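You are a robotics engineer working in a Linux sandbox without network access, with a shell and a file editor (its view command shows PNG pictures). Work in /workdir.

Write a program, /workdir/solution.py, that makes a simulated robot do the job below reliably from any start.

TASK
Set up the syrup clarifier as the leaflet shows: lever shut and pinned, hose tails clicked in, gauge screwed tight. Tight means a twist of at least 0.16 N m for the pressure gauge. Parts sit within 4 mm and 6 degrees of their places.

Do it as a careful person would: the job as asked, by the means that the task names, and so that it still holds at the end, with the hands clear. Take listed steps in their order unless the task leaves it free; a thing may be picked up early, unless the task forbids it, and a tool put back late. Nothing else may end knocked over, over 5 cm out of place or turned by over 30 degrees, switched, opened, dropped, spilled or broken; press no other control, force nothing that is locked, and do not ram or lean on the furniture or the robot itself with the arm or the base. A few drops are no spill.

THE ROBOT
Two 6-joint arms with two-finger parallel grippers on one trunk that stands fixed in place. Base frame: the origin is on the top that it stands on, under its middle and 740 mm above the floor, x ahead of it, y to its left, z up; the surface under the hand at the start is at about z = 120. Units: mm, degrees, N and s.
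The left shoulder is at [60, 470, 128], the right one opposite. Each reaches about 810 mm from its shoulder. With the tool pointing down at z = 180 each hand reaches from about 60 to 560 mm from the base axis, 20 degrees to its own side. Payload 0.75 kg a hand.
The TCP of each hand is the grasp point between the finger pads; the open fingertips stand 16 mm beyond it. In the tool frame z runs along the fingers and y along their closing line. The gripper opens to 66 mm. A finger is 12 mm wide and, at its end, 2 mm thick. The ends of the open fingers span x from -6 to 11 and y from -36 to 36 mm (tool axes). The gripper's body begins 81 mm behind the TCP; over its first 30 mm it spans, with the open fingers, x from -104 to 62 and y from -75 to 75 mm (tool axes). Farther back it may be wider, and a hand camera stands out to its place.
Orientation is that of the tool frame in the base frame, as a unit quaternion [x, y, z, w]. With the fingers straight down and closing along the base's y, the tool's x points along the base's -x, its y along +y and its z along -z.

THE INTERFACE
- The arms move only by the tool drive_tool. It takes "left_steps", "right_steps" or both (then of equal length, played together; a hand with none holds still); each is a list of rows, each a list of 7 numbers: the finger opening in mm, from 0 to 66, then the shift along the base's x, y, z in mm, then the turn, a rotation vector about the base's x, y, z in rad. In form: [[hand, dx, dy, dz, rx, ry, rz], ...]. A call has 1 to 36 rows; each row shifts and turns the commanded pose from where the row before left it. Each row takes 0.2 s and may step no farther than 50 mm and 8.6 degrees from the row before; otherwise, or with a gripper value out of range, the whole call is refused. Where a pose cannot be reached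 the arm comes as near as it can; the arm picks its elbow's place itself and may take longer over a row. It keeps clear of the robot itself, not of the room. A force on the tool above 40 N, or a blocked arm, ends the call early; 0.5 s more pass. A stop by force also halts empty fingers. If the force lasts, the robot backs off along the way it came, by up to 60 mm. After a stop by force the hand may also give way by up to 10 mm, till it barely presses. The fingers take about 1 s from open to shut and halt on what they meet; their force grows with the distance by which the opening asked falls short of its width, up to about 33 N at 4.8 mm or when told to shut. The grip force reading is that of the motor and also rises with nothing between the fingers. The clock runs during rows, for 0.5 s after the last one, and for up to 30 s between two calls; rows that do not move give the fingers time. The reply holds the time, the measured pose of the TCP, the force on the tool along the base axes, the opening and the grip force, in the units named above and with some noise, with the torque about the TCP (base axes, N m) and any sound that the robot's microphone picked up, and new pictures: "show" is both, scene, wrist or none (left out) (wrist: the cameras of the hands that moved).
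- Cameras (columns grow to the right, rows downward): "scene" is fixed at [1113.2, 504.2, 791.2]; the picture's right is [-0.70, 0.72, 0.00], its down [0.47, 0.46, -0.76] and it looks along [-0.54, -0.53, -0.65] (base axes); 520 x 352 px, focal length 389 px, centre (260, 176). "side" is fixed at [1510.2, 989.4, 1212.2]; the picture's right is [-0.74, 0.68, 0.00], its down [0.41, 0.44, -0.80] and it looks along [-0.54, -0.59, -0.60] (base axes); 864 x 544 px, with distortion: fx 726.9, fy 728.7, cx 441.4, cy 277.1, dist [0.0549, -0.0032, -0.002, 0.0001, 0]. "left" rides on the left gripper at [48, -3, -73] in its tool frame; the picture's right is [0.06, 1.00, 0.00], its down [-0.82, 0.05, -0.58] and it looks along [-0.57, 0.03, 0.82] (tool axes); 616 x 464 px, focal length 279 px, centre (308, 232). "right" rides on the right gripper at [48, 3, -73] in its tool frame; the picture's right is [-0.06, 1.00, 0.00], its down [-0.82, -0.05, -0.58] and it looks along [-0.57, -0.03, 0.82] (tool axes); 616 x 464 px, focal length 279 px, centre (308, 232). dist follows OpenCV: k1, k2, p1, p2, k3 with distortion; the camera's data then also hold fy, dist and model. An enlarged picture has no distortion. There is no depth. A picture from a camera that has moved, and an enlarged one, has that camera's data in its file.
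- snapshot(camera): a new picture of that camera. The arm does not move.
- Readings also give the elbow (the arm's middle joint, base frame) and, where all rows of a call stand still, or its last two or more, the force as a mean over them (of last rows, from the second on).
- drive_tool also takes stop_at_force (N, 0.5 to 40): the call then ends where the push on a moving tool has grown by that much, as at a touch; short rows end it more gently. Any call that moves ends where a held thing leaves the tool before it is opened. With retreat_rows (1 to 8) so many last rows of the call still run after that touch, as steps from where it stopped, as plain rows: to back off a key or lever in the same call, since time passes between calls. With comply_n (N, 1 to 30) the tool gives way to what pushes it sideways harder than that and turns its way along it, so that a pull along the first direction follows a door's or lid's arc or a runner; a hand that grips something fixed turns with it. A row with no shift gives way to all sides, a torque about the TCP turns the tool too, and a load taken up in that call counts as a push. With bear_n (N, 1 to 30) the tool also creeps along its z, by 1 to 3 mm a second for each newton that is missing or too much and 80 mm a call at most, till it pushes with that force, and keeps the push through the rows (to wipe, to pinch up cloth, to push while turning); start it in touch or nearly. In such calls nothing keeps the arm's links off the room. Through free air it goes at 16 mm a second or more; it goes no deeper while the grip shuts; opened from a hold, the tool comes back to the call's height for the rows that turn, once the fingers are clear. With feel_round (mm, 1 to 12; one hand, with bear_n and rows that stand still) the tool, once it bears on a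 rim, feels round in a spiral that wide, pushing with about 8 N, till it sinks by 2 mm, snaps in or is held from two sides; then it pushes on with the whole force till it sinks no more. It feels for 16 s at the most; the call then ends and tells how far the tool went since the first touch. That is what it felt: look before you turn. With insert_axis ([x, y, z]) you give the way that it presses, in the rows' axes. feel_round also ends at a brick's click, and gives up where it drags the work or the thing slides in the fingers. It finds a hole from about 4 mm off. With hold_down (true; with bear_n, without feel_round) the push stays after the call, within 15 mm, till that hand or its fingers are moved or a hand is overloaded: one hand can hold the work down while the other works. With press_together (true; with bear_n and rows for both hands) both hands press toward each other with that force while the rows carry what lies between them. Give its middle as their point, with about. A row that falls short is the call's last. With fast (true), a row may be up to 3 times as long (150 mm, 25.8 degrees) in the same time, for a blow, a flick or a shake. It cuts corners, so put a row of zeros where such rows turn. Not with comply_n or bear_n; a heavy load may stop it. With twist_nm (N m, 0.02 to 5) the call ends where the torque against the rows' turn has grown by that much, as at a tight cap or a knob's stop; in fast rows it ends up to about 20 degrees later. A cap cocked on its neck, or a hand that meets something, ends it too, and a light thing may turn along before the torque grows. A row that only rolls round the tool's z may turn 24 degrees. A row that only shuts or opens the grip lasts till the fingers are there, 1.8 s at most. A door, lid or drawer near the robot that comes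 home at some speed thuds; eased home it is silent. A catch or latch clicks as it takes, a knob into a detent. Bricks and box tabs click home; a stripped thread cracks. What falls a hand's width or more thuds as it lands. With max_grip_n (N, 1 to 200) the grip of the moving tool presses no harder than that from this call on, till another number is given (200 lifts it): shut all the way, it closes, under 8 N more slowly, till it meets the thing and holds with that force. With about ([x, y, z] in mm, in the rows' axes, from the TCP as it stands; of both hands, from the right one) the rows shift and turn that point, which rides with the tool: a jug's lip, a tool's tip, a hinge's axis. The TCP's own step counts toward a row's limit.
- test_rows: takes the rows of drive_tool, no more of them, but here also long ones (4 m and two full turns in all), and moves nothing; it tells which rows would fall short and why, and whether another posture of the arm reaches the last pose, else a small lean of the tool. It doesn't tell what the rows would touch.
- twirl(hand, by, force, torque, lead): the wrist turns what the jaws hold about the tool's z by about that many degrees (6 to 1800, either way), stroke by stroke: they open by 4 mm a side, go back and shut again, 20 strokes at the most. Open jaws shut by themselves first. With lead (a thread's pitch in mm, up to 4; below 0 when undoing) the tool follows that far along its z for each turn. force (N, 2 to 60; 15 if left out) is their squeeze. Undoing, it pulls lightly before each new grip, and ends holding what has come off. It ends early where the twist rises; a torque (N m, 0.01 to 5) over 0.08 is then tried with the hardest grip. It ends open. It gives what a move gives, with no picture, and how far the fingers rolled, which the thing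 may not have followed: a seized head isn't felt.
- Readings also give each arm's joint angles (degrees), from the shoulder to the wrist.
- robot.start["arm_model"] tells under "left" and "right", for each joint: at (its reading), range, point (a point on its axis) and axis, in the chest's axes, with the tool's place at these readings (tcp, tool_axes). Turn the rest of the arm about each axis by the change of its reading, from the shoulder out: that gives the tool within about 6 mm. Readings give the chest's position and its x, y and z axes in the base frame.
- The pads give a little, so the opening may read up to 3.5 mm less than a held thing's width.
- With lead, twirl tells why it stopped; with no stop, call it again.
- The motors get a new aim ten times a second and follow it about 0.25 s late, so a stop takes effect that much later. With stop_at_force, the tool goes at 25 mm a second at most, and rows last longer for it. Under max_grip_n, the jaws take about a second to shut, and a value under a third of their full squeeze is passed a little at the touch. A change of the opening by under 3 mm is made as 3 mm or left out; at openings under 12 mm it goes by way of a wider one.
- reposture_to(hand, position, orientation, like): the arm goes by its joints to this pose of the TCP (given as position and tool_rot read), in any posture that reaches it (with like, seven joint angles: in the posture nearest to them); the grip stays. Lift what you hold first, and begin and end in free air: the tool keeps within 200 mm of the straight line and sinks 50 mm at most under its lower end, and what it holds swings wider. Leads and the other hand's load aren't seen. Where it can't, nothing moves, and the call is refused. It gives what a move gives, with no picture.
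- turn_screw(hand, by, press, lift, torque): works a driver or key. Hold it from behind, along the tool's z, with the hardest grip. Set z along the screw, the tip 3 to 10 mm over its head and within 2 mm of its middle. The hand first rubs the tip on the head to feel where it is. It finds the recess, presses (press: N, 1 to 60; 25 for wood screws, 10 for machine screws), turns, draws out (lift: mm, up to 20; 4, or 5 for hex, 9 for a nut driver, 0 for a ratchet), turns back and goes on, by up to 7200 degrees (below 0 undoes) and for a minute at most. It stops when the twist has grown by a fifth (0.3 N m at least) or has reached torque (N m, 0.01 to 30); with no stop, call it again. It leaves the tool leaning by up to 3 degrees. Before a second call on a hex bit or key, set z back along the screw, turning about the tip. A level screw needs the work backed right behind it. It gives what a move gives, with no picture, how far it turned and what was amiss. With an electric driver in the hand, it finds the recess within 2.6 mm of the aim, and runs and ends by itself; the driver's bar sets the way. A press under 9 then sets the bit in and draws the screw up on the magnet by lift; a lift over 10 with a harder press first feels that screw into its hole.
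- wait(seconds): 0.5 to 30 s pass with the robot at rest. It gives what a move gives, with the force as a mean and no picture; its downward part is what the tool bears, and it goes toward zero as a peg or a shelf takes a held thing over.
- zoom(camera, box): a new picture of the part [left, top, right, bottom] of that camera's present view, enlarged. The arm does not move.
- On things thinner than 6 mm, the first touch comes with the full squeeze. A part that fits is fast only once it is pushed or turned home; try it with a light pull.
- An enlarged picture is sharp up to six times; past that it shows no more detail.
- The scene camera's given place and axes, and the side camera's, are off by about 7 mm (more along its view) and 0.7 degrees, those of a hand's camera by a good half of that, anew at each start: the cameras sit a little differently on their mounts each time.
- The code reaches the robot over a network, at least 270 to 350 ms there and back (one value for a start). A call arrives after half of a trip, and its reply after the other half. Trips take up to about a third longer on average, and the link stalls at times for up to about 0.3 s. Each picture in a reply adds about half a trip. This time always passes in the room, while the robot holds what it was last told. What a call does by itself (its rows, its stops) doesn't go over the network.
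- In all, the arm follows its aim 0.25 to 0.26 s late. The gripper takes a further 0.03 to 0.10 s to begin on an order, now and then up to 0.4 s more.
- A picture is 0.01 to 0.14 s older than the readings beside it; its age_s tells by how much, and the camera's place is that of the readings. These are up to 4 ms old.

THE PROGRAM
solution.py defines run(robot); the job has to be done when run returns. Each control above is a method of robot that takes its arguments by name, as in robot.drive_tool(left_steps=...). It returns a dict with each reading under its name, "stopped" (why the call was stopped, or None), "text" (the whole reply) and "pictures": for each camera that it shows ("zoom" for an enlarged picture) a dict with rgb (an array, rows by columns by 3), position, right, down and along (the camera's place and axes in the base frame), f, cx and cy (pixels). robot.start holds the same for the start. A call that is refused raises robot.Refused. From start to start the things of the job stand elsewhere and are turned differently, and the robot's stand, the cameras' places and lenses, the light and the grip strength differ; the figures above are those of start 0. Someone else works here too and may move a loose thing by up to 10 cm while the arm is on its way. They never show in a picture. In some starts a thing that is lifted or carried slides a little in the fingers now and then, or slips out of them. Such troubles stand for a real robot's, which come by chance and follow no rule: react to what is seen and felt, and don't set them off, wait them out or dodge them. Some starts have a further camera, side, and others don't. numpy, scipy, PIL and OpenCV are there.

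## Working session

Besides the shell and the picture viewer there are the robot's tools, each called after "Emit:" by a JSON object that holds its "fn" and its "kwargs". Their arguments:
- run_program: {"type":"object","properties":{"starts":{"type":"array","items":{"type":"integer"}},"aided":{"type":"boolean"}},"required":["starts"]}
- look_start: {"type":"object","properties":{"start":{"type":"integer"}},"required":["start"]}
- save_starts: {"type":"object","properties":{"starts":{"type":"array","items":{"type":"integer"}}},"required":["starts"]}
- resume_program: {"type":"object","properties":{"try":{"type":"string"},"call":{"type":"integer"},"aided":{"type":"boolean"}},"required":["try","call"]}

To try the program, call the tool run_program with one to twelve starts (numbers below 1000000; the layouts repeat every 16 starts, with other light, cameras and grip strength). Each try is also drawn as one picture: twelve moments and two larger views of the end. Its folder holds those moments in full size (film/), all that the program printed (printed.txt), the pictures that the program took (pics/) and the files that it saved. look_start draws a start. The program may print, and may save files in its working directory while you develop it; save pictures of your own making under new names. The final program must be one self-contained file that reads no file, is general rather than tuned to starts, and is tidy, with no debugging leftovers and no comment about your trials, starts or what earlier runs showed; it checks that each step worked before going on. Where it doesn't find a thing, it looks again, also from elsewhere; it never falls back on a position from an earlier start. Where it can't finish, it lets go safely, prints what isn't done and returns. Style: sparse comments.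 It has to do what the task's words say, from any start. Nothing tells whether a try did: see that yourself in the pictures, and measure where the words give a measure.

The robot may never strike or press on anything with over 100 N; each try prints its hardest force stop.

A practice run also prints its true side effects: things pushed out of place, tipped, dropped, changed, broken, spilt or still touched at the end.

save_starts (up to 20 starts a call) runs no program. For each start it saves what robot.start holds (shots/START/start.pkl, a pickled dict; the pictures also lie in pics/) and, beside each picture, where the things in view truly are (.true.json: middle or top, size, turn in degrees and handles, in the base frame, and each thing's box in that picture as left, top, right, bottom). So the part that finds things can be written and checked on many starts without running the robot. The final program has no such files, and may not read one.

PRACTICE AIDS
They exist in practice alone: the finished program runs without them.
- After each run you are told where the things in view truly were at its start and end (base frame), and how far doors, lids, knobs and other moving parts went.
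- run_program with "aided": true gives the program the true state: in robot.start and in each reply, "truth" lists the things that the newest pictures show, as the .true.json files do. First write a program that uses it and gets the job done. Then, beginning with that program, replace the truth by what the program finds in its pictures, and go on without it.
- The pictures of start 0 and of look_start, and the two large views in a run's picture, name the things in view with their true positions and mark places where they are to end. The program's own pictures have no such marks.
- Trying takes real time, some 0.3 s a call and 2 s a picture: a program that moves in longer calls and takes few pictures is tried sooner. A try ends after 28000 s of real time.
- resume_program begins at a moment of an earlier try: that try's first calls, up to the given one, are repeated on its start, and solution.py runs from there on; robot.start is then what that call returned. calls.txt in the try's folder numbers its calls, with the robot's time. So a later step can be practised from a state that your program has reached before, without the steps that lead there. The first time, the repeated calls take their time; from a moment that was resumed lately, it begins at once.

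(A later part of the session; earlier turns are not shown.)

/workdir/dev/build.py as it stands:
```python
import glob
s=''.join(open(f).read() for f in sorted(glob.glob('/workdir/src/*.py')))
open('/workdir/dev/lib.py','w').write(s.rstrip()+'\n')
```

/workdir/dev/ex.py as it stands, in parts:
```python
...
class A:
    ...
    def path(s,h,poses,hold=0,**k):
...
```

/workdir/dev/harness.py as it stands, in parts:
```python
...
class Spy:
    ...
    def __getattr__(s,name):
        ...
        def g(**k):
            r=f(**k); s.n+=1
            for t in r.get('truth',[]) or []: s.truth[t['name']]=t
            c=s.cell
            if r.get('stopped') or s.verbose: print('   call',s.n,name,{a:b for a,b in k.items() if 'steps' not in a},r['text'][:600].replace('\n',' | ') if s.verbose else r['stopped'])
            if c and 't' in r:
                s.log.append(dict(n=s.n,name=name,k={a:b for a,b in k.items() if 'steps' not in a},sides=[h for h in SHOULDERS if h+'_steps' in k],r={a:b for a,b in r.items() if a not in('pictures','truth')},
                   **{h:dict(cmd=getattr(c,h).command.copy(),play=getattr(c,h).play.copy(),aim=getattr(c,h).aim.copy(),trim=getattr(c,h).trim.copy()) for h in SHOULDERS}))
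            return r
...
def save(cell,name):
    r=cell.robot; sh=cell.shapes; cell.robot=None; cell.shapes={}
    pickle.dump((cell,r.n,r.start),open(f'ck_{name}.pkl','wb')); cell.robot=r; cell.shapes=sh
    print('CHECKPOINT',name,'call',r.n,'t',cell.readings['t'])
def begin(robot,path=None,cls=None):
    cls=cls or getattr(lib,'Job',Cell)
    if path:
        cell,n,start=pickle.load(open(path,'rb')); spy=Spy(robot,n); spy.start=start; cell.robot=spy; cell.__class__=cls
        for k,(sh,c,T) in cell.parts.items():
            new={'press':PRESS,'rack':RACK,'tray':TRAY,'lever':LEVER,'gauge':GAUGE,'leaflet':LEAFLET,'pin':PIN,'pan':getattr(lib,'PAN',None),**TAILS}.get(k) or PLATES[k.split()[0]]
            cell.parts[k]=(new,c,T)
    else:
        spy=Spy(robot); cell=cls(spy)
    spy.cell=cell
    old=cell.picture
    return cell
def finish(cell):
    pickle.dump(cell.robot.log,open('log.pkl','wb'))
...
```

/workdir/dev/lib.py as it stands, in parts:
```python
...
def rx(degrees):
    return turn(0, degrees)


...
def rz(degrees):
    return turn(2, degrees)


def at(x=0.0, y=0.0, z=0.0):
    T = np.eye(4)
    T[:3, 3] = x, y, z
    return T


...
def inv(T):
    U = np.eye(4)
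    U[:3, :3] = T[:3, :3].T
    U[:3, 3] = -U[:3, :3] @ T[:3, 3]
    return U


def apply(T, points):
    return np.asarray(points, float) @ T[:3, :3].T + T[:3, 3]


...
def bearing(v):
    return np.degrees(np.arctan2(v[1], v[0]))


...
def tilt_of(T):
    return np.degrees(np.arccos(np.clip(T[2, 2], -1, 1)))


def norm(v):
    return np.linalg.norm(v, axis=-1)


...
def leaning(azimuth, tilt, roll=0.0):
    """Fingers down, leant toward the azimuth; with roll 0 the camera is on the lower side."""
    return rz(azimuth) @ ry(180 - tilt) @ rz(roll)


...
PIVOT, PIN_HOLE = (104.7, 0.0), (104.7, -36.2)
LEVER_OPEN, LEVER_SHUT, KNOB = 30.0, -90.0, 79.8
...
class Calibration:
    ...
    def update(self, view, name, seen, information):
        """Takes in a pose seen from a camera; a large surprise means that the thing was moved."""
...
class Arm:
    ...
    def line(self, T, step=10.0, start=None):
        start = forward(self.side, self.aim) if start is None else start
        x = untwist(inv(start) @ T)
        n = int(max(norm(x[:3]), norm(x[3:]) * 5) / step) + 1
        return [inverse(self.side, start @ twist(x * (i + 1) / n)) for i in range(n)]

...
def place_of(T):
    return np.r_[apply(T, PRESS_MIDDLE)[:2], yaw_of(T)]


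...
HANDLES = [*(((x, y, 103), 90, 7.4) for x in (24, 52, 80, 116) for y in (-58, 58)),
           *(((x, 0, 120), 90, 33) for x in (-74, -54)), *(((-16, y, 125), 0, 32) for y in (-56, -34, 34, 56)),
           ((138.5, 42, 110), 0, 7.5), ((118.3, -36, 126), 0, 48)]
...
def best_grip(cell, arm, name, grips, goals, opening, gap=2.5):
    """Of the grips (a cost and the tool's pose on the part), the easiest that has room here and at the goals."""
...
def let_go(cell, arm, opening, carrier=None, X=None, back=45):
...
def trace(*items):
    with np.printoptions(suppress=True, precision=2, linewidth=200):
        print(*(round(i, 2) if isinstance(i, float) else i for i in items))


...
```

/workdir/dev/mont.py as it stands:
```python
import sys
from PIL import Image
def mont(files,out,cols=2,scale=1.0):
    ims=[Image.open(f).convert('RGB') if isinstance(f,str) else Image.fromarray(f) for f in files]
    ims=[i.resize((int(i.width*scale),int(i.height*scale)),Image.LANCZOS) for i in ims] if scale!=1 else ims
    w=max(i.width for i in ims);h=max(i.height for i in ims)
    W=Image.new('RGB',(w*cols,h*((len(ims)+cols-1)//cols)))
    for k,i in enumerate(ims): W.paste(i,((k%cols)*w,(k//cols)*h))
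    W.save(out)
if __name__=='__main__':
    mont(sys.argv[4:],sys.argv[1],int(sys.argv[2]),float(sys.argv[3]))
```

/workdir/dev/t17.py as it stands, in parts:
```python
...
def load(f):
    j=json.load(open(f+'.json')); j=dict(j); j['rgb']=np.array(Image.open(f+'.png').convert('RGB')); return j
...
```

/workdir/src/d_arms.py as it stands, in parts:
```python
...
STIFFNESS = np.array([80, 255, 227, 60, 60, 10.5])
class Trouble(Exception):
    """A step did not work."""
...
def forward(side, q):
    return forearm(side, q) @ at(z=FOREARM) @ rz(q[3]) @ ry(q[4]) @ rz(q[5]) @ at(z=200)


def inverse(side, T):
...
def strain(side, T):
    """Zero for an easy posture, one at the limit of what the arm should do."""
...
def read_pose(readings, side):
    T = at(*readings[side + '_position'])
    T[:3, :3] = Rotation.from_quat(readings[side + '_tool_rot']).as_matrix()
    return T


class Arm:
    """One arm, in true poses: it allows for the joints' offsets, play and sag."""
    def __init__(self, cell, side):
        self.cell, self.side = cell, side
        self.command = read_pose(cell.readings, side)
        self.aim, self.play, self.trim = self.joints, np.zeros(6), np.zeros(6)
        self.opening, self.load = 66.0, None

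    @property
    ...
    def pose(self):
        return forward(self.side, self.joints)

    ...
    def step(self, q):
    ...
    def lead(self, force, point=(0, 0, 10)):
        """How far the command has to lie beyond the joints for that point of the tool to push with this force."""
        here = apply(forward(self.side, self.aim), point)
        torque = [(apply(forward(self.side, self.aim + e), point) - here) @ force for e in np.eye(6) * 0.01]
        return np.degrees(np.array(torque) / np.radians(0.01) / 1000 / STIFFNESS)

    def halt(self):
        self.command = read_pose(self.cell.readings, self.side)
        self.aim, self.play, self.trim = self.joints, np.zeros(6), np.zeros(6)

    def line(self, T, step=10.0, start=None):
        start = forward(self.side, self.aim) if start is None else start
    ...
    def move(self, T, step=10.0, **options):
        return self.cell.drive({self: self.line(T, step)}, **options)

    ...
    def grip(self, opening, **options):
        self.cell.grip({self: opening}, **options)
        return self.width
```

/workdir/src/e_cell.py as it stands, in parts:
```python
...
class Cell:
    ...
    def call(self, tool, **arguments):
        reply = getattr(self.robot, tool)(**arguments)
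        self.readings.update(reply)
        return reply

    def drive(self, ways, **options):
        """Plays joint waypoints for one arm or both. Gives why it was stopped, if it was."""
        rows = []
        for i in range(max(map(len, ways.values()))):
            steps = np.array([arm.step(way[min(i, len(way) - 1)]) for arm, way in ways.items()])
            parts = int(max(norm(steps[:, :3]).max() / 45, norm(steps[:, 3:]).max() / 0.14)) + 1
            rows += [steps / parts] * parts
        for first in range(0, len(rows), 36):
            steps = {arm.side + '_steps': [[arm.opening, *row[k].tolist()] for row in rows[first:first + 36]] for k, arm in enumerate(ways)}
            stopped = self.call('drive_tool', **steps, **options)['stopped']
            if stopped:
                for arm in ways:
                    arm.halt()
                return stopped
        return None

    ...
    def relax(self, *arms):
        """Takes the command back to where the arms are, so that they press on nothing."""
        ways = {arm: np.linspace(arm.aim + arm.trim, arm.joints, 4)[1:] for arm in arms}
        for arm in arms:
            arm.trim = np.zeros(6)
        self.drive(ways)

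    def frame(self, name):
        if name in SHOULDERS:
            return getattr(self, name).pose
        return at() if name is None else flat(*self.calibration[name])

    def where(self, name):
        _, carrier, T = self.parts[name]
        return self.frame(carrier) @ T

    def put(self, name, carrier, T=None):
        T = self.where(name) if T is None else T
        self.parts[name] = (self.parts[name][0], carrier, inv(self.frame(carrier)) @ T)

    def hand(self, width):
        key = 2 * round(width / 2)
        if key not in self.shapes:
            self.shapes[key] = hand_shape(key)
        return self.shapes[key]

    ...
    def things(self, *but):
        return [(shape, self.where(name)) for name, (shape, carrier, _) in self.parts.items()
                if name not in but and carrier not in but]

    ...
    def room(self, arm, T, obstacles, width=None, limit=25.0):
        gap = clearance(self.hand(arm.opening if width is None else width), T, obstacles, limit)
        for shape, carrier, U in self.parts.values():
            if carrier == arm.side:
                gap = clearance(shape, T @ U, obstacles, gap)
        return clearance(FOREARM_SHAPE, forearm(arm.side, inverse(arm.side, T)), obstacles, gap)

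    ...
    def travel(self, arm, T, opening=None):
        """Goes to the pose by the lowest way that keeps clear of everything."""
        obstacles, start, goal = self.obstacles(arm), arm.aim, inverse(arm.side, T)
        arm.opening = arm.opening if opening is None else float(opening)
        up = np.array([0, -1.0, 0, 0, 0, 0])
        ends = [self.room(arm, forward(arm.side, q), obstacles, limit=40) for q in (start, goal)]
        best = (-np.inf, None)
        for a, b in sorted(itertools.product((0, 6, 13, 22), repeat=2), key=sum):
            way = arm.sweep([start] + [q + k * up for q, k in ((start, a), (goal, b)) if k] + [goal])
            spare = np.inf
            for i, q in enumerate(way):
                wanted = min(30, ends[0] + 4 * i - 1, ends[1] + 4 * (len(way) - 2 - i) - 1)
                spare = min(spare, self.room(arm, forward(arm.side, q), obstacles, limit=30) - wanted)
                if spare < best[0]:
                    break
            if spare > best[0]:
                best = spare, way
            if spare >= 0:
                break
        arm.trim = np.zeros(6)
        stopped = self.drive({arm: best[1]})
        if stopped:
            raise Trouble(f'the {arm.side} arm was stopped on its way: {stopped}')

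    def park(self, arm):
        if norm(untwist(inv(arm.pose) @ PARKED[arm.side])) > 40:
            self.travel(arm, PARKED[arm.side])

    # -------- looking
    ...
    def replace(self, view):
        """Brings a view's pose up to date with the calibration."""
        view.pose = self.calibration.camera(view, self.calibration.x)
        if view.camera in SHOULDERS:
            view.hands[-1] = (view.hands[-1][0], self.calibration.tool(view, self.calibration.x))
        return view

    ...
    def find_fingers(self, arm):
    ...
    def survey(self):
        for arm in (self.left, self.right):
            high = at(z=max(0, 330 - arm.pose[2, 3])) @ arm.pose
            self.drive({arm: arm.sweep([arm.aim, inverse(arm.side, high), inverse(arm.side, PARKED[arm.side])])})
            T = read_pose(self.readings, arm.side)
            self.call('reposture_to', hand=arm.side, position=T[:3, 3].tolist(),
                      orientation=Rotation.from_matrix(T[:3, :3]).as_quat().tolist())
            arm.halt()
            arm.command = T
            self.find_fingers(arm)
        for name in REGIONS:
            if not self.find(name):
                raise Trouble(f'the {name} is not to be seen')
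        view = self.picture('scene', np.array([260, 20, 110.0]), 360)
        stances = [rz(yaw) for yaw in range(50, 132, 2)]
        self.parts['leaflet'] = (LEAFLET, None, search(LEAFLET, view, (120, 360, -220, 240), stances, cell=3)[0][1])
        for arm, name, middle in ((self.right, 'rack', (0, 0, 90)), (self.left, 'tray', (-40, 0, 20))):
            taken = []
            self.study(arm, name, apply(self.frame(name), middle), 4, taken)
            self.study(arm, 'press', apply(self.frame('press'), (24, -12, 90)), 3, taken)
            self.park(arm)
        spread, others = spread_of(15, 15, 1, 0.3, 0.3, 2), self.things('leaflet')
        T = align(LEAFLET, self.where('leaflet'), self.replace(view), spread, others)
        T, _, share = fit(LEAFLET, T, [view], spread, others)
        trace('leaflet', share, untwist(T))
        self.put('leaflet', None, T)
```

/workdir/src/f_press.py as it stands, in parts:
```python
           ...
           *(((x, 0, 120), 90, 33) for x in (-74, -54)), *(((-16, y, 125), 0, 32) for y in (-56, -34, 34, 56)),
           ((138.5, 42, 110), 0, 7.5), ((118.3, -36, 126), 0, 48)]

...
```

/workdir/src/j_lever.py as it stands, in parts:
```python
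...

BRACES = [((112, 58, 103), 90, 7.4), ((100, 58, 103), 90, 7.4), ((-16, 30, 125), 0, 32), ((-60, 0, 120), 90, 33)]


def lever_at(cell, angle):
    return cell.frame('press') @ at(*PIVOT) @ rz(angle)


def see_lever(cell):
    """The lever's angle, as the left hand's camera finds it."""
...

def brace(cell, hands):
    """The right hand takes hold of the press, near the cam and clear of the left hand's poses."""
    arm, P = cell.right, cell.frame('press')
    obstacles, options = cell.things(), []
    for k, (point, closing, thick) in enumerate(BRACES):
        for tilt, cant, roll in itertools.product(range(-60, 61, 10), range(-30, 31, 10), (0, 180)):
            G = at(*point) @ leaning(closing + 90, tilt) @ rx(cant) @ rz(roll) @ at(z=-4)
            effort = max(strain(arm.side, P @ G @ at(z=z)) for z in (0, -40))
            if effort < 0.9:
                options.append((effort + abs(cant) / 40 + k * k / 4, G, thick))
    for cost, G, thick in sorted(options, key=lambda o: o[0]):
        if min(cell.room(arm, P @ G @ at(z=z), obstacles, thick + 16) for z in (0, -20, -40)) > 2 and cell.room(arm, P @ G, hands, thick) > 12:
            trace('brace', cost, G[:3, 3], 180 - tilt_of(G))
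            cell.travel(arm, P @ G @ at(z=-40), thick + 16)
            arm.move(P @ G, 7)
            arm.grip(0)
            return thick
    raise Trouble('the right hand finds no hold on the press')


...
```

```bash
cd /workdir
python3 - <<'EOF'
s=open('src/d_arms.py').read()
s=s.replace('''        self.command = read_pose(self.cell.readings, self.side)
        self.aim, self.play, self.trim = self.joints, np.zeros(6), np.zeros(6)

''','''        self.aim, self.play, self.trim, self.adrift = self.joints, np.zeros(6), np.zeros(6), True
        self.step(self.aim)

    def anchor(self):
        """Rows are relative and a stop shifts their base; in free air this makes the command known again."""
        self.cell.call('reposture_to', hand=self.side, position=self.command[:3, 3].tolist(),
                       orientation=Rotation.from_matrix(self.command[:3, :3]).as_quat().tolist())
        self.adrift = False

''')
s=s.replace('''        self.command = read_pose(cell.readings, side)
        self.aim, self.play, self.trim = self.joints, np.zeros(6), np.zeros(6)
        self.opening, self.load = 66.0, None
''','''        self.command, self.opening, self.load = at(), 66.0, None
        self.halt()
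''')
s=s.replace("        return np.degrees(np.array(torque) / np.radians(0.01) / 1000 / STIFFNESS)","        return np.clip(np.degrees(np.array(torque) / np.radians(0.01) / 1000 / STIFFNESS), -5, 5)")
open('src/d_arms.py','w').write(s)
s=open('src/e_cell.py').read()
s=s.replace('''            raise Trouble(f'the {arm.side} arm was stopped on its way: {stopped}')
''','''            raise Trouble(f'the {arm.side} arm was stopped on its way: {stopped}')
        trace('   travel', arm.side, arm.adrift, arm.pose[:3, 3] - T[:3, 3])
        if arm.adrift or norm(arm.pose[:3, 3] - T[:3, 3]) > 8:
            arm.anchor()
            trace('   anchored', arm.pose[:3, 3] - T[:3, 3])
''')
old=s[s.index("            T = read_pose(self.readings, arm.side)\n"):s.index("            self.find_fingers(arm)")]
s=s.replace(old,"            arm.anchor()\n")
open('src/e_cell.py','w').write(s)
s=open('dev/harness.py').read()
s=s.replace("        for k,(sh,c,T) in cell.parts.items():","        for a in (cell.left,cell.right): a.adrift=getattr(a,'adrift',False)\n        for k,(sh,c,T) in cell.parts.items():")
s=s.replace("            if c and 't' in r:","            for l in r['text'].split('\\n'):\n                if ':' not in l or 'sound' in l or 'heard' in l: print('   call',s.n,'SAYS',l)\n            if c and 't' in r:")
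open('dev/harness.py','w').write(s)
s=open('src/j_lever.py').read()
a=s.index("def brace(")
s=s[:a]+'''def brace(cell, arm, near, hands):
    """Takes hold of the press near a point of it, clear of the other hand's poses."""
    P, obstacles, options = cell.frame('press'), cell.things(), []
    for (point, closing, thick), tilt, cant, roll in itertools.product(HANDLES, range(-60, 61, 10), range(-30, 31, 10), (0, 180)):
        G = at(*point) @ leaning(closing + 90, tilt) @ rx(cant) @ rz(roll) @ at(z=-4)
        effort = max(strain(arm.side, P @ G @ at(z=z)) for z in (0, -40))
        if effort < 0.9:
            options.append((effort + abs(cant) / 40 + abs(tilt) / 150 + norm(np.subtract(point[:2], near)) / 100, G, thick))
    for cost, G, thick in sorted(options, key=lambda o: o[0]):
        if all(cell.room(arm, P @ G @ at(z=z), obstacles, thick + 16, 3) > 2 for z in (0, -20, -40)) and cell.room(arm, P @ G, hands, thick) > 12:
            trace('brace', cost, G[:3, 3], 180 - tilt_of(G))
            cell.travel(arm, P @ G @ at(z=-40), thick + 16)
            arm.move(P @ G, 7)
            if arm.grip(0) > thick - 3:
                return thick
            let_go(cell, arm, thick + 16)
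            break
    raise Trouble(f'the {arm.side} hand gets no hold on the press')


def swing_lever(cell, arm, helper, angle, end):
    """One hand holds the press down; the other turns the lever, pushing harder where it sticks."""
    grips = [(tilt / 150, at(KNOB, 0, 156) @ leaning(azimuth, tilt, roll) @ at(z=-4))
             for tilt in range(5, 66, 10) for azimuth in range(0, 360, 15) for roll in (0, 180)]
    arc = [lever_at(cell, a) for a in np.linspace(angle, end, 5)]
    cell.park(helper)
    G = best_grip(cell, arm, 'lever', grips, arc, 36)
    cell.travel(arm, cell.where('lever') @ G @ at(z=-45), 44)
    thick = brace(cell, helper, apply(at(*PIVOT) @ rz(end), (KNOB, 0, 0))[:2], [(cell.hand(36), X @ G @ at(z=z)) for X in arc for z in (0, -45)])
    arm.move(cell.where('lever') @ G, 7)
    arm.grip(0)
    knob = apply(inv(G), (KNOB, 0, 156))
    force, held = 0, helper.joints
    while arm.width > 15 and force < 30 and angle > end + 3:
        target = max(angle - 10, end)
        push = -force * lever_at(cell, (angle + target) / 2)[:3, 1]
        arm.trim, helper.trim = arm.lead(push, knob), helper.lead(-0.4 * push - (0, 0, 10 + 0.4 * force))
        stopped = cell.drive({arm: [inverse(arm.side, lever_at(cell, a) @ G) for a in np.linspace(angle, target, 5)[1:]], helper: [held]})
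        last, angle = angle, bearing(apply(inv(lever_at(cell, 0)) @ arm.pose, knob))
        trace('lever', target, angle, force, 'F', arm.force @ lever_at(cell, angle)[:3, :3], helper.force @ lever_at(cell, angle)[:3, :3], apply(inv(lever_at(cell, angle)) @ arm.pose, knob), helper.pose[:3, 3] - forward(helper.side, held)[:3, 3], [t.get('now') for t in cell.readings.get('truth', []) if 'lever' in t['name']])
        if stopped or norm(helper.pose[:2, 3] - forward(helper.side, held)[:2, 3]) > 10:
            break
        force = force + 3 if last - angle < 4 else max(0, force + min(0, angle - target - 2))
    cell.relax(arm, helper)
    let_go(cell, arm, 44)
    let_go(cell, helper, thick + 16)
    cell.put('lever', 'press', lever_at(cell, angle))
    cell.park(cell.right)


def shut_lever(cell):
    for _ in range(4):
        angle = see_lever(cell)
        trace('lever at', angle, place_of(cell.frame('press')))
        if angle < LEVER_SHUT + 1.5:
            return
        if angle > LEVER_OPEN - 8:
            swing_lever(cell, cell.right, cell.left, angle, angle - 22)
        else:
            swing_lever(cell, cell.left, cell.right, angle, LEVER_SHUT - 6)
    raise Trouble('the lever does not shut')
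'''
s=s.replace("BRACES = [((112, 58, 103), 90, 7.4), ((100, 58, 103), 90, 7.4), ((-16, 30, 125), 0, 32), ((-60, 0, 120), 90, 33)]\n\n","")
open('src/j_lever.py','w').write(s)
EOF
python3 dev/build.py
```

```text
(no output)
```

Emit:
{"fn": "resume_program", "kwargs": {"try": "013_start9", "call": 114, "aided": true}}

```text
start 9: the program crashed; ended at 390 s after 27 calls; force stops 0; side effects: none; picture: runs/020_start9/film.png
truly, at the start (base frame, mm): syrup clarifier middle [534.0, -22.0, 71.0], turned -3.0 degrees; filter pad middle [535.0, -172.0, 80.0], turned 90.0 degrees; hollow frame middle [536.0, -339.0, 80.0], turned 90.0 degrees; filter pad middle [535.0, -205.0, 80.0], turned 90.0 degrees; ribbed plate middle [536.0, -373.0, 80.0], turned 90.0 degrees; filter pad middle [535.0, -239.0, 80.0], turned 90.0 degrees; hollow frame middle [536.0, -306.0, 80.0], turned 90.0 degrees; filter pad middle [536.0, -272.0, 80.0], turned 90.0 degrees; end plate middle [537.0, -406.0, 80.0], turned 90.0 degrees; drip pan middle [500.0, 199.0, 31.0], turned -123.0 degrees; lock pin middle [646.0, 310.0, 21.0], turned -103.0 degrees; hose tail middle [568.0, 343.0, 53.0], turned 90.0 degrees; hose tail middle [518.0, 343.0, 53.0], turned 90.0 degrees; pressure gauge middle [458.0, 343.0, 65.0], turned 90.0 degrees; lamp battery middle [320.0, -720.0, 141.0], turned 94.0 degrees; lamp battery middle [320.0, -800.0, 141.0], turned 97.0 degrees
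truly, at the end (base frame, mm): syrup clarifier middle [473.0, 39.0, 71.0], turned 105.0 degrees; filter pad middle [535.0, -172.0, 80.0], turned 90.0 degrees; hollow frame middle [536.0, -339.0, 80.0], turned 90.0 degrees; filter pad middle [535.0, -205.0, 80.0], turned 90.0 degrees; ribbed plate middle [536.0, -373.0, 80.0], turned 90.0 degrees; filter pad middle [535.0, -239.0, 80.0], turned 90.0 degrees; hollow frame middle [536.0, -306.0, 80.0], turned 90.0 degrees; filter pad middle [536.0, -272.0, 80.0], turned 90.0 degrees; end plate middle [537.0, -406.0, 80.0], turned 90.0 degrees; drip pan middle [453.0, 241.0, 31.0], turned -144.0 degrees; lock pin middle [646.0, 310.0, 21.0], turned -103.0 degrees; hose tail middle [568.0, 343.0, 53.0], turned 90.0 degrees; hose tail middle [518.0, 343.0, 53.0], turned 90.0 degrees; pressure gauge middle [458.0, 343.0, 65.0], turned 90.0 degrees; lamp battery middle [320.0, -720.0, 141.0], turned 94.0 degrees; lamp battery middle [320.0, -800.0, 141.0], turned 97.0 degrees
truly, parts that move: cam lever turns from 0 (shut) to 120 (open) degrees: 0 at the start, 0 to 0.1 on the way, 0 at the end
01 -0.    1.78]
lever at 29.78 [481.09  10.19 109.14]
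   travel left False [-0.41 -0.83  0.93]
grip lever 0.44 0.37 55.0
   travel right False [-1.5  -1.77 -0.39]
brace 3.05 [ 26.88 -59.37 105.42] 52.84
   travel left False [-2.06 -1.48 -0.92]
lever 19.78 21.39 0 F [-5.5  12.34  1.5 ] [-3.05 -0.03 10.4 ] [ 78.92  -0.   156.72] [-1.49 -0.28 -2.99] [0.1]
lever 11.39 15.0 0 F [-7.52 17.06  0.2 ] [-2.53 -1.06 12.9 ] [ 82.15   0.   156.79] [-2.69  0.07 -3.81] [0.1]
lever 7.78 12.87 0 F [-8.35 16.07  1.9 ] [ 0.31 -1.02 14.1 ] [ 84.12   0.   156.75] [-3.83  0.22 -4.04] [0.1]
lever 7.78 12.2 3 F [-6.79 15.96 -0.3 ] [-0.28 -0.65 14.3 ] [ 84.71   0.   156.6 ] [-3.83  0.32 -3.96] [0.1]
lever 7.78 11.52 6 F [-5.54 17.12 -0.8 ] [-3.71 -4.89 15.7 ] [ 85.13   0.   156.91] [-4.04  0.41 -4.05] [0.1]
lever 7.78 11.19 9 F [-5.35 18.77 -0.2 ] [-2.11 -2.82 16.2 ] [ 85.55  -0.   156.73] [-4.25  0.4  -4.03] [0.1]
lever 7.78 10.83 12 F [-3.46 18.62 -0.5 ] [-4.27 -6.2  17.9 ] [ 85.81  -0.   156.74] [-4.27  0.49 -4.14] [0.1]
lever 7.78 10.51 15 F [-3.47 22.   -0.5 ] [-12.19 -10.09  19.9 ] [ 85.99   0.   156.79] [-4.27  0.49 -4.14] [0.1]
   travel right False [ 0.83 -0.89  0.84]
   travel left False [ 0.13 -0.66 -0.32]
   call 139 SAYS taken
observe press left False 0.24 [ 1.25 -0.23  0.41 -0.09  0.02 -0.63]
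observe press left True 0.37 [21.4   0.82 -2.03 -0.19 -0.58 -2.  ]
   call 140 SAYS 2.48 times; it has an f, cx and cy of its own
observe press scene True 0.75 [26.51  1.59 -0.23  0.16 -0.05 -4.27]
observe press left False 0.79 [-0.64 -0.4  -0.43 -0.12 -0.23  0.26]
refit lever 0.82 [-0.15  0.25  0.12 -0.01 -0.01  0.96]
lever at 29.96 [473.39  33.17 105.01]
   travel left False [-1.05 -1.1   0.83]
Traceback (most recent call last):
  File "solution.py", line 6, in run
    shut_lever(c)
    ~~~~~~~~~~^^^
  File "/workdir/dev/lib.py", line 1297, in shut_lever
    swing_lever(cell, cell.right, cell.left, angle, angle - 22)
    ~~~~~~~~~~~^^^^^^^^^^^^^^^^^^^^^^^^^^^^^^^^^^^^^^^^^^^^^^^^
  File "/workdir/dev/lib.py", line 1266, in swing_lever
    G = best_grip(cell, arm, 'lever', grips, arc, 36)
  File "/workdir/dev/lib.py", line 1126, in best_grip
    raise Trouble(f'the {arm.side} hand finds no grip on the {name}')
lib.Trouble: the right hand finds no grip on the lever
```

```bash
cd /workdir; cut -c1-200 runs/020_start9/printed.txt | grep -v "^observe" | head -40
```

```text
   travel left False [-1.32 -0.94 -1.36]
   call 116 SAYS taken
refit lever 0.7 [-0.1   0.14  0.07 -0.01 -0.    1.78]
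lever at 29.78 [481.09  10.19 109.14]
   travel left False [-0.41 -0.83  0.93]
grip lever 0.44 0.37 55.0
   travel right False [-1.5  -1.77 -0.39]
brace 3.05 [ 26.88 -59.37 105.42] 52.84
   travel left False [-2.06 -1.48 -0.92]
lever 19.78 21.39 0 F [-5.5  12.34  1.5 ] [-3.05 -0.03 10.4 ] [ 78.92  -0.   156.72] [-1.49 -0.28 -2.99] [0.1]
lever 11.39 15.0 0 F [-7.52 17.06  0.2 ] [-2.53 -1.06 12.9 ] [ 82.15   0.   156.79] [-2.69  0.07 -3.81] [0.1]
lever 7.78 12.87 0 F [-8.35 16.07  1.9 ] [ 0.31 -1.02 14.1 ] [ 84.12   0.   156.75] [-3.83  0.22 -4.04] [0.1]
lever 7.78 12.2 3 F [-6.79 15.96 -0.3 ] [-0.28 -0.65 14.3 ] [ 84.71   0.   156.6 ] [-3.83  0.32 -3.96] [0.1]
lever 7.78 11.52 6 F [-5.54 17.12 -0.8 ] [-3.71 -4.89 15.7 ] [ 85.13   0.   156.91] [-4.04  0.41 -4.05] [0.1]
lever 7.78 11.19 9 F [-5.35 18.77 -0.2 ] [-2.11 -2.82 16.2 ] [ 85.55  -0.   156.73] [-4.25  0.4  -4.03] [0.1]
lever 7.78 10.83 12 F [-3.46 18.62 -0.5 ] [-4.27 -6.2  17.9 ] [ 85.81  -0.   156.74] [-4.27  0.49 -4.14] [0.1]
lever 7.78 10.51 15 F [-3.47 22.   -0.5 ] [-12.19 -10.09  19.9 ] [ 85.99   0.   156.79] [-4.27  0.49 -4.14] [0.1]
   travel right False [ 0.83 -0.89  0.84]
   travel left False [ 0.13 -0.66 -0.32]
   call 139 SAYS taken
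   call 140 SAYS 2.48 times; it has an f, cx and cy of its own
refit lever 0.82 [-0.15  0.25  0.12 -0.01 -0.01  0.96]
lever at 29.96 [473.39  33.17 105.01]
   travel left False [-1.05 -1.1   0.83]
Traceback (most recent call last):
  File "solution.py", line 6, in run
    shut_lever(c)
    ~~~~~~~~~~^^^
  File "/workdir/dev/lib.py", line 1297, in shut_lever
    swing_lever(cell, cell.right, cell.left, angle, angle - 22)
    ~~~~~~~~~~~^^^^^^^^^^^^^^^^^^^^^^^^^^^^^^^^^^^^^^^^^^^^^^^^
  File "/workdir/dev/lib.py", line 1266, in swing_lever
    G = best_grip(cell, arm, 'lever', grips, arc, 36)
  File "/workdir/dev/lib.py", line 1126, in best_grip
    raise Trouble(f'the {arm.side} hand finds no grip on the {name}')
lib.Trouble: the right hand finds no grip on the lever
```

```bash
cd /workdir; python3 - <<'EOF'
s=open('dev/harness.py').read()
s=s.replace("if ':' not in l or 'sound' in l","if (':' not in l and name not in('zoom','snapshot')) or 'sound' in l")
open('dev/harness.py','w').write(s)
s=open('src/j_lever.py').read()
s=s.replace("def brace(cell, arm, near, hands):","def brace(cell, arm, near, hands, push=None):")
open('src/j_lever.py','w').write(s)
EOF
cat > solution.py <<'EOF'
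import sys; sys.path.insert(0,'/workdir/dev')
from harness import *
def run(robot):
    cell=c=begin(robot,'/workdir/runs/013_start9/ck_press.pkl')
    try:
        angle=see_lever(c); arm,helper=c.left,c.right
        grips = [(abs(tilt + 25) / 100, at(KNOB, 0, 156) @ leaning(0, tilt, roll) @ at(z=-8)) for tilt in range(-45, 46, 10) for roll in (0, 180)]
        arc = [lever_at(cell, a) for a in np.linspace(angle, angle-45, 5)]
        G = best_grip(cell, arm, 'lever', grips, arc, 36)
        cell.travel(arm, cell.where('lever') @ G @ at(z=-45), 44)
        thick = brace(cell, helper, (125,58), [(cell.hand(36), X @ G @ at(z=z)) for X in arc for z in (0, -45)])
        arm.move(cell.where('lever') @ G, 7); arm.grip(0)
        helper.trim=helper.lead(np.array([0,0,-10.])); c.drive({helper:[helper.aim]})
        knob = apply(inv(G), (KNOB, 0, 156)); held=helper.joints
        for F in (8,14,20,26,30):
            r=c.call('drive_tool',left_steps=[[0,0,0,0,0,0,0]]*5,bear_n=F,insert_axis=(-lever_at(c,angle-4)[:3,1]).tolist())
            trace(F,r['t'],r['stopped'],arm.force @ lever_at(cell, angle)[:3, :3], apply(inv(lever_at(cell, angle)) @ arm.pose, knob), helper.pose[:3, 3] - forward(helper.side, held)[:3, 3], [t.get('now') for t in cell.readings.get('truth', []) if 'lever' in t['name']])
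            print(r['text'].split('chest axes')[1][60:])
            if arm.width<15: break
        arm.halt(); c.relax(helper)
        let_go(cell, arm, 44); let_go(cell, helper, thick + 16); c.park(helper)
        angle=see_lever(c); print(angle,place_of(c.frame('press')))
        swing_lever(cell, cell.left, cell.right, angle, LEVER_SHUT - 6)
        angle=see_lever(c); print(angle,place_of(c.frame('press')))
        save(c,'lever')
    finally: finish(c)
EOF
python3 dev/build.py
```

```text
(no output)
```

Emit:
{"fn": "resume_program", "kwargs": {"try": "013_start9", "call": 114, "aided": true}}

```text
start 9: the program ran to its end; ended at 430 s after 48 calls; force stops 0; side effects: none; picture: runs/021_start9/film.png
truly, at the start (base frame, mm): syrup clarifier middle [534.0, -22.0, 71.0], turned -3.0 degrees; filter pad middle [535.0, -172.0, 80.0], turned 90.0 degrees; hollow frame middle [536.0, -339.0, 80.0], turned 90.0 degrees; filter pad middle [535.0, -205.0, 80.0], turned 90.0 degrees; ribbed plate middle [536.0, -373.0, 80.0], turned 90.0 degrees; filter pad middle [535.0, -239.0, 80.0], turned 90.0 degrees; hollow frame middle [536.0, -306.0, 80.0], turned 90.0 degrees; filter pad middle [536.0, -272.0, 80.0], turned 90.0 degrees; end plate middle [537.0, -406.0, 80.0], turned 90.0 degrees; drip pan middle [500.0, 199.0, 31.0], turned -123.0 degrees; lock pin middle [646.0, 310.0, 21.0], turned -103.0 degrees; hose tail middle [568.0, 343.0, 53.0], turned 90.0 degrees; hose tail middle [518.0, 343.0, 53.0], turned 90.0 degrees; pressure gauge middle [458.0, 343.0, 65.0], turned 90.0 degrees; lamp battery middle [320.0, -720.0, 141.0], turned 94.0 degrees; lamp battery middle [320.0, -800.0, 141.0], turned 97.0 degrees
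truly, at the end (base frame, mm): syrup clarifier middle [482.0, 19.0, 71.0], turned 107.0 degrees; filter pad middle [535.0, -172.0, 80.0], turned 90.0 degrees; hollow frame middle [536.0, -339.0, 80.0], turned 90.0 degrees; filter pad middle [535.0, -205.0, 80.0], turned 90.0 degrees; ribbed plate middle [536.0, -373.0, 80.0], turned 90.0 degrees; filter pad middle [535.0, -239.0, 80.0], turned 90.0 degrees; hollow frame middle [536.0, -306.0, 80.0], turned 90.0 degrees; filter pad middle [536.0, -272.0, 80.0], turned 90.0 degrees; end plate middle [537.0, -406.0, 80.0], turned 90.0 degrees; drip pan middle [453.0, 241.0, 31.0], turned -144.0 degrees; lock pin middle [646.0, 310.0, 21.0], turned -103.0 degrees; hose tail middle [568.0, 343.0, 53.0], turned 90.0 degrees; hose tail middle [518.0, 343.0, 53.0], turned 90.0 degrees; pressure gauge middle [458.0, 343.0, 65.0], turned 90.0 degrees; cam lever middle [435.0, 109.0, 103.0], turned to 0.0 degrees (shut 0.0, open 120.0); clarifier fittings board middle [533.0, 293.0, 21.0], turned 90.0 degrees
truly, parts that move: cam lever turns from 0 (shut) to 120 (open) degrees: 0 at the start, 0 to 0.1 on the way, 0 at the end
 1.0]]
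   call 127 drive_tool {'bear_n': 26, 'insert_axis': [0.708093441418693, 0.7061187422946881, -0.0]} stopped in row 4 (left hand): the arm was blocked; the commanded pose is now the measured one
26 350.9 stopped in row 4 (left hand): the arm was blocked; the commanded pose is now the measured one [ 1.11 -0.36  1.4 ] [ 77.79  -0.51 155.04] [-0.09 -0.01  0.11] [-0.0]
so far: 1
stopped in row 4 (left hand): the arm was blocked; the commanded pose is now the measured one
30 352.8 None [ 3.66  8.89 -3.9 ] [ 78.43  -0.64 155.49] [-0.18  0.29  0.11] [0.1]
so far: 1
   travel right False [ 8.86  3.09 27.2 ]
   anchored [-1.87 -1.55  0.83]
   travel left True [20.69 20.38 -2.68]
   anchored [ 3.31 -1.37 -6.22]
observe press left False 0.66 [ 2.08 -1.99 -0.38 -0.29 -0.16 -1.56]
observe press left False 0.73 [ 0.24  0.09 -0.08 -0.03 -0.1  -0.34]
refit lever 0.73 [-0.14 -0.11  0.07  0.   -0.01  1.41]
29.407307589889477 [482.68389288  12.31233668 107.40111518]
grip lever 0.01 0.23 35.0
   travel left False [-0.61 -0.32  0.29]
brace 1.86 [-16.    36.57 128.06] 40.0
   travel right False [-1.13  0.39  1.48]
lever 19.41 27.71 0 F [-5.08  5.38  1.6 ] [ 0.99 -0.99 12.3 ] [ 78.4    0.   155.37] [ 0.1   0.   -0.11] [0.0]
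lever 17.71 27.48 3 F [-5.96  8.05  1.9 ] [-0.77 -1.63 14.8 ] [ 78.35   0.   155.4 ] [ 0.1   0.   -0.21] [0.1]
lever 17.48 26.33 6 F [-6.34 11.46  0.  ] [ 1.02 -4.57 15.7 ] [ 78.07  -0.   155.3 ] [ 0.1 -0.  -0.2] [0.1]
lever 16.33 25.21 9 F [-4.85 14.52  1.  ] [-0.12 -5.6  14.1 ] [ 77.73  -0.   155.32] [ 0.1   0.01 -0.19] [0.1]
lever 15.21 23.27 12 F [-6.84 14.44 -0.2 ] [ 0.75 -9.87 14.8 ] [ 77.14  -0.   154.84] [-0.    0.01 -0.19] [0.1]
lever 13.27 20.12 15 F [-9.15 16.48 -0.6 ] [  0.72 -10.39  15.2 ] [ 76.43   0.   154.87] [-0.4   0.32 -0.59] [0.1]
lever 10.12 16.43 18 F [-10.61  14.7   -0.2 ] [  1.11 -12.54  17.1 ] [ 74.93  -0.   155.35] [-0.6   0.42 -0.8 ] [0.1]
lever 6.43 11.83 21 F [-12.51  14.91  -0.8 ] [  4.33 -15.6   21.9 ] [ 72.93   0.   155.82] [-0.9   0.53 -0.99] [0.1]
lever 1.83 8.58 21 F [-11.52  16.07   0.2 ] [  4.61 -13.59  22.1 ] [ 70.66  -0.   156.47] [-1.    0.73 -0.98] [0.1]
   travel right False [0.01 0.8  0.43]
   travel left False [-0.81  0.88 -1.49]
observe press left False 0.67 [ 0.07  0.04 -0.22 -0.13 -0.07 -0.86]
observe press left False 0.72 [ 0.01 -0.07 -0.2  -0.12 -0.09 -0.01]
refit lever 0.75 [ 0.01  0.1   0.07 -0.   -0.    2.92]
29.920285502019233 [482.85604377  12.18839218 106.54504426]
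CHECKPOINT lever call 162 t 429.4
```

```bash
cd /workdir; cut -c1-220 runs/021_start9/printed.txt | grep -v "^observe" | head -24
```

```text
   travel left False [-1.32 -0.94 -1.36]
refit lever 0.7 [-0.1   0.14  0.07 -0.01 -0.    1.78]
grip lever 0 0.0 25.0
   travel left False [-0.72 -1.17  0.29]
brace 0.91 [ 78.03  58.69 106.41] 31.47
   travel right False [ 0.09 -0.59  1.29]
8 345.7 None [1.51 5.43 6.5 ] [ 79.19  -0.6  155.36] [ 0.01 -0.01 -0.09] [0.0]

14 347.6 None [ 1.71 11.44  2.9 ] [ 78.7   -0.42 155.49] [ 0.01 -0.01 -0.09] [0.1]
, 1.0]]
20 349.4 None [ 8.73 15.7   3.5 ] [ 78.24  -0.24 155.5 ] [ 0.01 -0.01 -0.09] [0.1]
, 1.0]]
   call 127 drive_tool {'bear_n': 26, 'insert_axis': [0.708093441418693, 0.7061187422946881, -0.0]} stopped in row 4 (left hand): the arm was blocked; the commanded pose is now the measured one
26 350.9 stopped in row 4 (left hand): the arm was blocked; the commanded pose is now the measured one [ 1.11 -0.36  1.4 ] [ 77.79  -0.51 155.04] [-0.09 -0.01  0.11] [-0.0]
so far: 1
stopped in row 4 (left hand): the arm was blocked; the commanded pose is now the measured one
30 352.8 None [ 3.66  8.89 -3.9 ] [ 78.43  -0.64 155.49] [-0.18  0.29  0.11] [0.1]
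so far: 1
   travel right False [ 8.86  3.09 27.2 ]
   anchored [-1.87 -1.55  0.83]
   travel left True [20.69 20.38 -2.68]
   anchored [ 3.31 -1.37 -6.22]
refit lever 0.73 [-0.14 -0.11  0.07  0.   -0.01  1.41]
29.407307589889477 [482.68389288  12.31233668 107.40111518]
```

```bash
cd /workdir
python3 - <<'EOF'
s=open('src/e_cell.py').read()
s=s.replace('''        self.readings.update(reply)
        return reply
''','''        self.readings.update(reply)
        if reply.get('stopped'):
            self.left.halt()
            self.right.halt()
        return reply
''')
s=s.replace('''            if stopped:
                for arm in ways:
                    arm.halt()
                return stopped''','''            if stopped:
                return stopped''')
open('src/e_cell.py','w').write(s)
s=open('src/j_lever.py').read()
s=s.replace(", push=None):","):")
open('src/j_lever.py','w').write(s)
EOF
python3 dev/build.py; cd dev; cat > t22.py <<'EOF'
from truth import *
cell,n,st=pickle.load(open('/workdir/runs/013_start9/ck_press.pkl','rb'))
P=cell.frame('press'); arm=cell.right
grips = [(tilt / 150, at(KNOB, 0, 156) @ leaning(azimuth, tilt, roll) @ at(z=-4)) for tilt in range(5, 66, 10) for azimuth in range(0, 360, 15) for roll in (0, 180)]
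arc = [lever_at(cell, a) for a in np.linspace(30, 8, 3)]
G = best_grip(cell, arm, 'lever', grips, arc, 36)
print('G',G[:3,2],G[:3,0])
hands=[(cell.hand(36), X @ G @ at(z=z)) for X in arc for z in (0, -45)]
arm=cell.left; obstacles=cell.things()
for point,closing,thick in [((118.3,-36,126),0,48),((138.5,-60,113),0,7.5),((138.5,42,110),0,7.5)]:
    out=[]
    for tilt, cant, roll in itertools.product(range(-60, 61, 10), range(-30, 31, 10), (0, 180)):
        B = at(*point) @ leaning(closing + 90, tilt) @ rx(cant) @ rz(roll) @ at(z=-4)
        e=max(strain(arm.side, P @ B @ at(z=z)) for z in (0, -40))
        if e<0.9: out.append((tilt,cant,roll,e,cell.room(arm,P@B,obstacles,thick+12),cell.room(arm,P@B,hands,thick)))
    out=np.array(out); print(point,len(out)); print(out[np.argsort(-np.minimum(out[:,4]*4,out[:,5]))[:5]])
EOF
python3 t22.py
```

```text
grip lever 0.47 0.37 55.0
G [ 0.41 -0.71 -0.57] [-0.29  0.5  -0.82]
(118.3, -36, 126) 86
[[ 30.   -20.     0.     0.85   0.09  11.75]
 [ 20.   -20.   180.     0.49   0.09   8.58]
 [ 30.   -20.   180.     0.85   0.09  16.65]
 [ 10.   -20.   180.     0.09   0.09  -0.59]
 [ 10.   -10.   180.     0.84   3.46  -3.45]]
(138.5, -60, 113) 88
[[ 30.   -20.     0.     0.83  -0.89  25.  ]
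 [ 20.   -30.   180.     0.    -1.14  24.47]
 [ 30.   -30.   180.     0.08  -1.14  25.  ]
 [ 30.   -30.     0.     0.08  -1.14  25.  ]
 [ 10.   -30.   180.     0.    -1.14  14.43]]
(138.5, 42, 110) 122
[[ 60.   -20.   180.     0.14  -6.34  -6.07]
 [ 60.   -20.     0.     0.14  -6.34  -6.07]
 [ 50.   -20.   180.     0.    -6.34  -5.93]
 [ 50.   -20.     0.     0.    -6.34  -5.93]
 [ 50.   -10.     0.     0.67  -7.12  -9.6 ]]
```

```bash
cd /workdir; python3 - <<'EOF'
s=open('src/j_lever.py').read()
a=s.index("def brace(")
s=s[:a]+'''def choose_brace(cell, arm, near, hands):
    """A hold on the press near a point of it, clear of the other hand's poses. Gives its cost, pose and thickness."""
    P, obstacles, options = cell.frame('press'), cell.things(), []
    for (point, closing, thick), tilt, cant, roll in itertools.product(HANDLES, range(-60, 61, 10), range(-30, 31, 10), (0, 180)):
        G = at(*point) @ leaning(closing + 90, tilt) @ rx(cant) @ rz(roll) @ at(z=-4)
        effort = max(strain(arm.side, P @ G @ at(z=z)) for z in (0, -40))
        if effort < 0.9:
            options.append((effort + abs(cant) / 40 + abs(tilt) / 150 + norm(np.subtract(point[:2], near)) / 60, G, thick))
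    for cost, G, thick in sorted(options, key=lambda o: o[0]):
        if all(cell.room(arm, P @ G @ at(z=z), obstacles, thick + 14, 3) > 1 for z in (0, -20, -40)) and cell.room(arm, P @ G, hands, thick) > 12:
            return cost, G, thick
    raise Trouble(f'the {arm.side} hand finds no hold on the press')


def swing_lever(cell, arm, helper, angle, end, stride):
    """One hand holds the press; the other turns the lever, pushing harder where it sticks."""
    grips = [(tilt / 150, at(KNOB, 0, 156) @ leaning(azimuth, tilt, roll) @ at(z=-4))
             for tilt in range(5, 76, 10) for azimuth in range(0, 360, 15) for roll in (0, 180)]
    arc = [lever_at(cell, a) for a in np.linspace(angle, end, 5)]
    cell.park(helper)
    G = best_grip(cell, arm, 'lever', grips, arc, 36)
    near = apply(at(*PIVOT) @ rz(end), (KNOB, 0, 0))[:2]
    cost, B, thick = choose_brace(cell, helper, near, [(cell.hand(36), X @ G @ at(z=z)) for X in arc for z in (0, -45)])
    trace('brace', cost, B[:3, 3], B[:3, 2])
    cell.travel(arm, cell.where('lever') @ G @ at(z=-45), 44)
    cell.travel(helper, cell.frame('press') @ B @ at(z=-40), thick + 14)
    cell.drive({arm: arm.line(cell.where('lever') @ G, 7), helper: helper.line(cell.frame('press') @ B, 7)})
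    cell.grip({arm: 0, helper: 0})
    knob = apply(inv(G), (KNOB, 0, 156))
    force, held = 0, helper.joints
    while arm.width > 15 and helper.width > thick - 3 and force < 32 and angle > end + 4:
        target = max(angle - stride, end)
        push = -force * lever_at(cell, (angle + target) / 2)[:3, 1]
        arm.trim, helper.trim = arm.lead(push, knob), helper.lead(-0.6 * push - (0, 0, 8 + 0.3 * force))
        stopped = cell.drive({arm: [inverse(arm.side, lever_at(cell, a) @ G) for a in np.linspace(angle, target, 5)[1:]], helper: [held]})
        last, angle = angle, bearing(apply(inv(lever_at(cell, 0)) @ arm.pose, knob))
        trace('lever', target, angle, force, 'F', arm.force @ lever_at(cell, angle)[:3, :3], helper.force @ lever_at(cell, angle)[:3, :3], apply(inv(lever_at(cell, angle)) @ arm.pose, knob), helper.pose[:3, 3] - forward(helper.side, held)[:3, 3], helper.width, [t.get('now') for t in cell.readings.get('truth', []) if 'lever' in t['name']])
        if stopped or norm(helper.pose[:2, 3] - forward(helper.side, held)[:2, 3]) > 12:
            break
        force = force + 3 if last - angle < 4 else max(0, force + min(0, angle - target - 2))
    cell.relax(arm, helper)
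    let_go(cell, arm, 44)
    let_go(cell, helper, thick + 14)
    cell.put('lever', 'press', lever_at(cell, angle))
    cell.park(cell.right)


def shut_lever(cell):
    for _ in range(4):
        angle = see_lever(cell)
        trace('lever at', angle, place_of(cell.frame('press')))
        if angle < LEVER_SHUT + 1.5:
            return
        if angle > LEVER_OPEN - 6:
            swing_lever(cell, cell.right, cell.left, angle, angle - 18, 2)
        else:
            swing_lever(cell, cell.left, cell.right, angle, LEVER_SHUT - 7, 12)
    raise Trouble('the lever does not shut')
'''
open('src/j_lever.py','w').write(s)
s=open('src/f_press.py').read()
s=s.replace("((138.5, 42, 110), 0, 7.5),","((138.5, 42, 110), 0, 7.5), ((138.5, -64, 113), 0, 7.5),")
open('src/f_press.py','w').write(s)
EOF
python3 dev/build.py
cat > solution.py <<'EOF'
import sys; sys.path.insert(0,'/workdir/dev')
from harness import *
def run(robot):
    c=begin(robot,'/workdir/runs/013_start9/ck_press.pkl')
    try:
        shut_lever(c)
        save(c,'lever')
    finally: finish(c)
EOF
```

```text
(no output)
```

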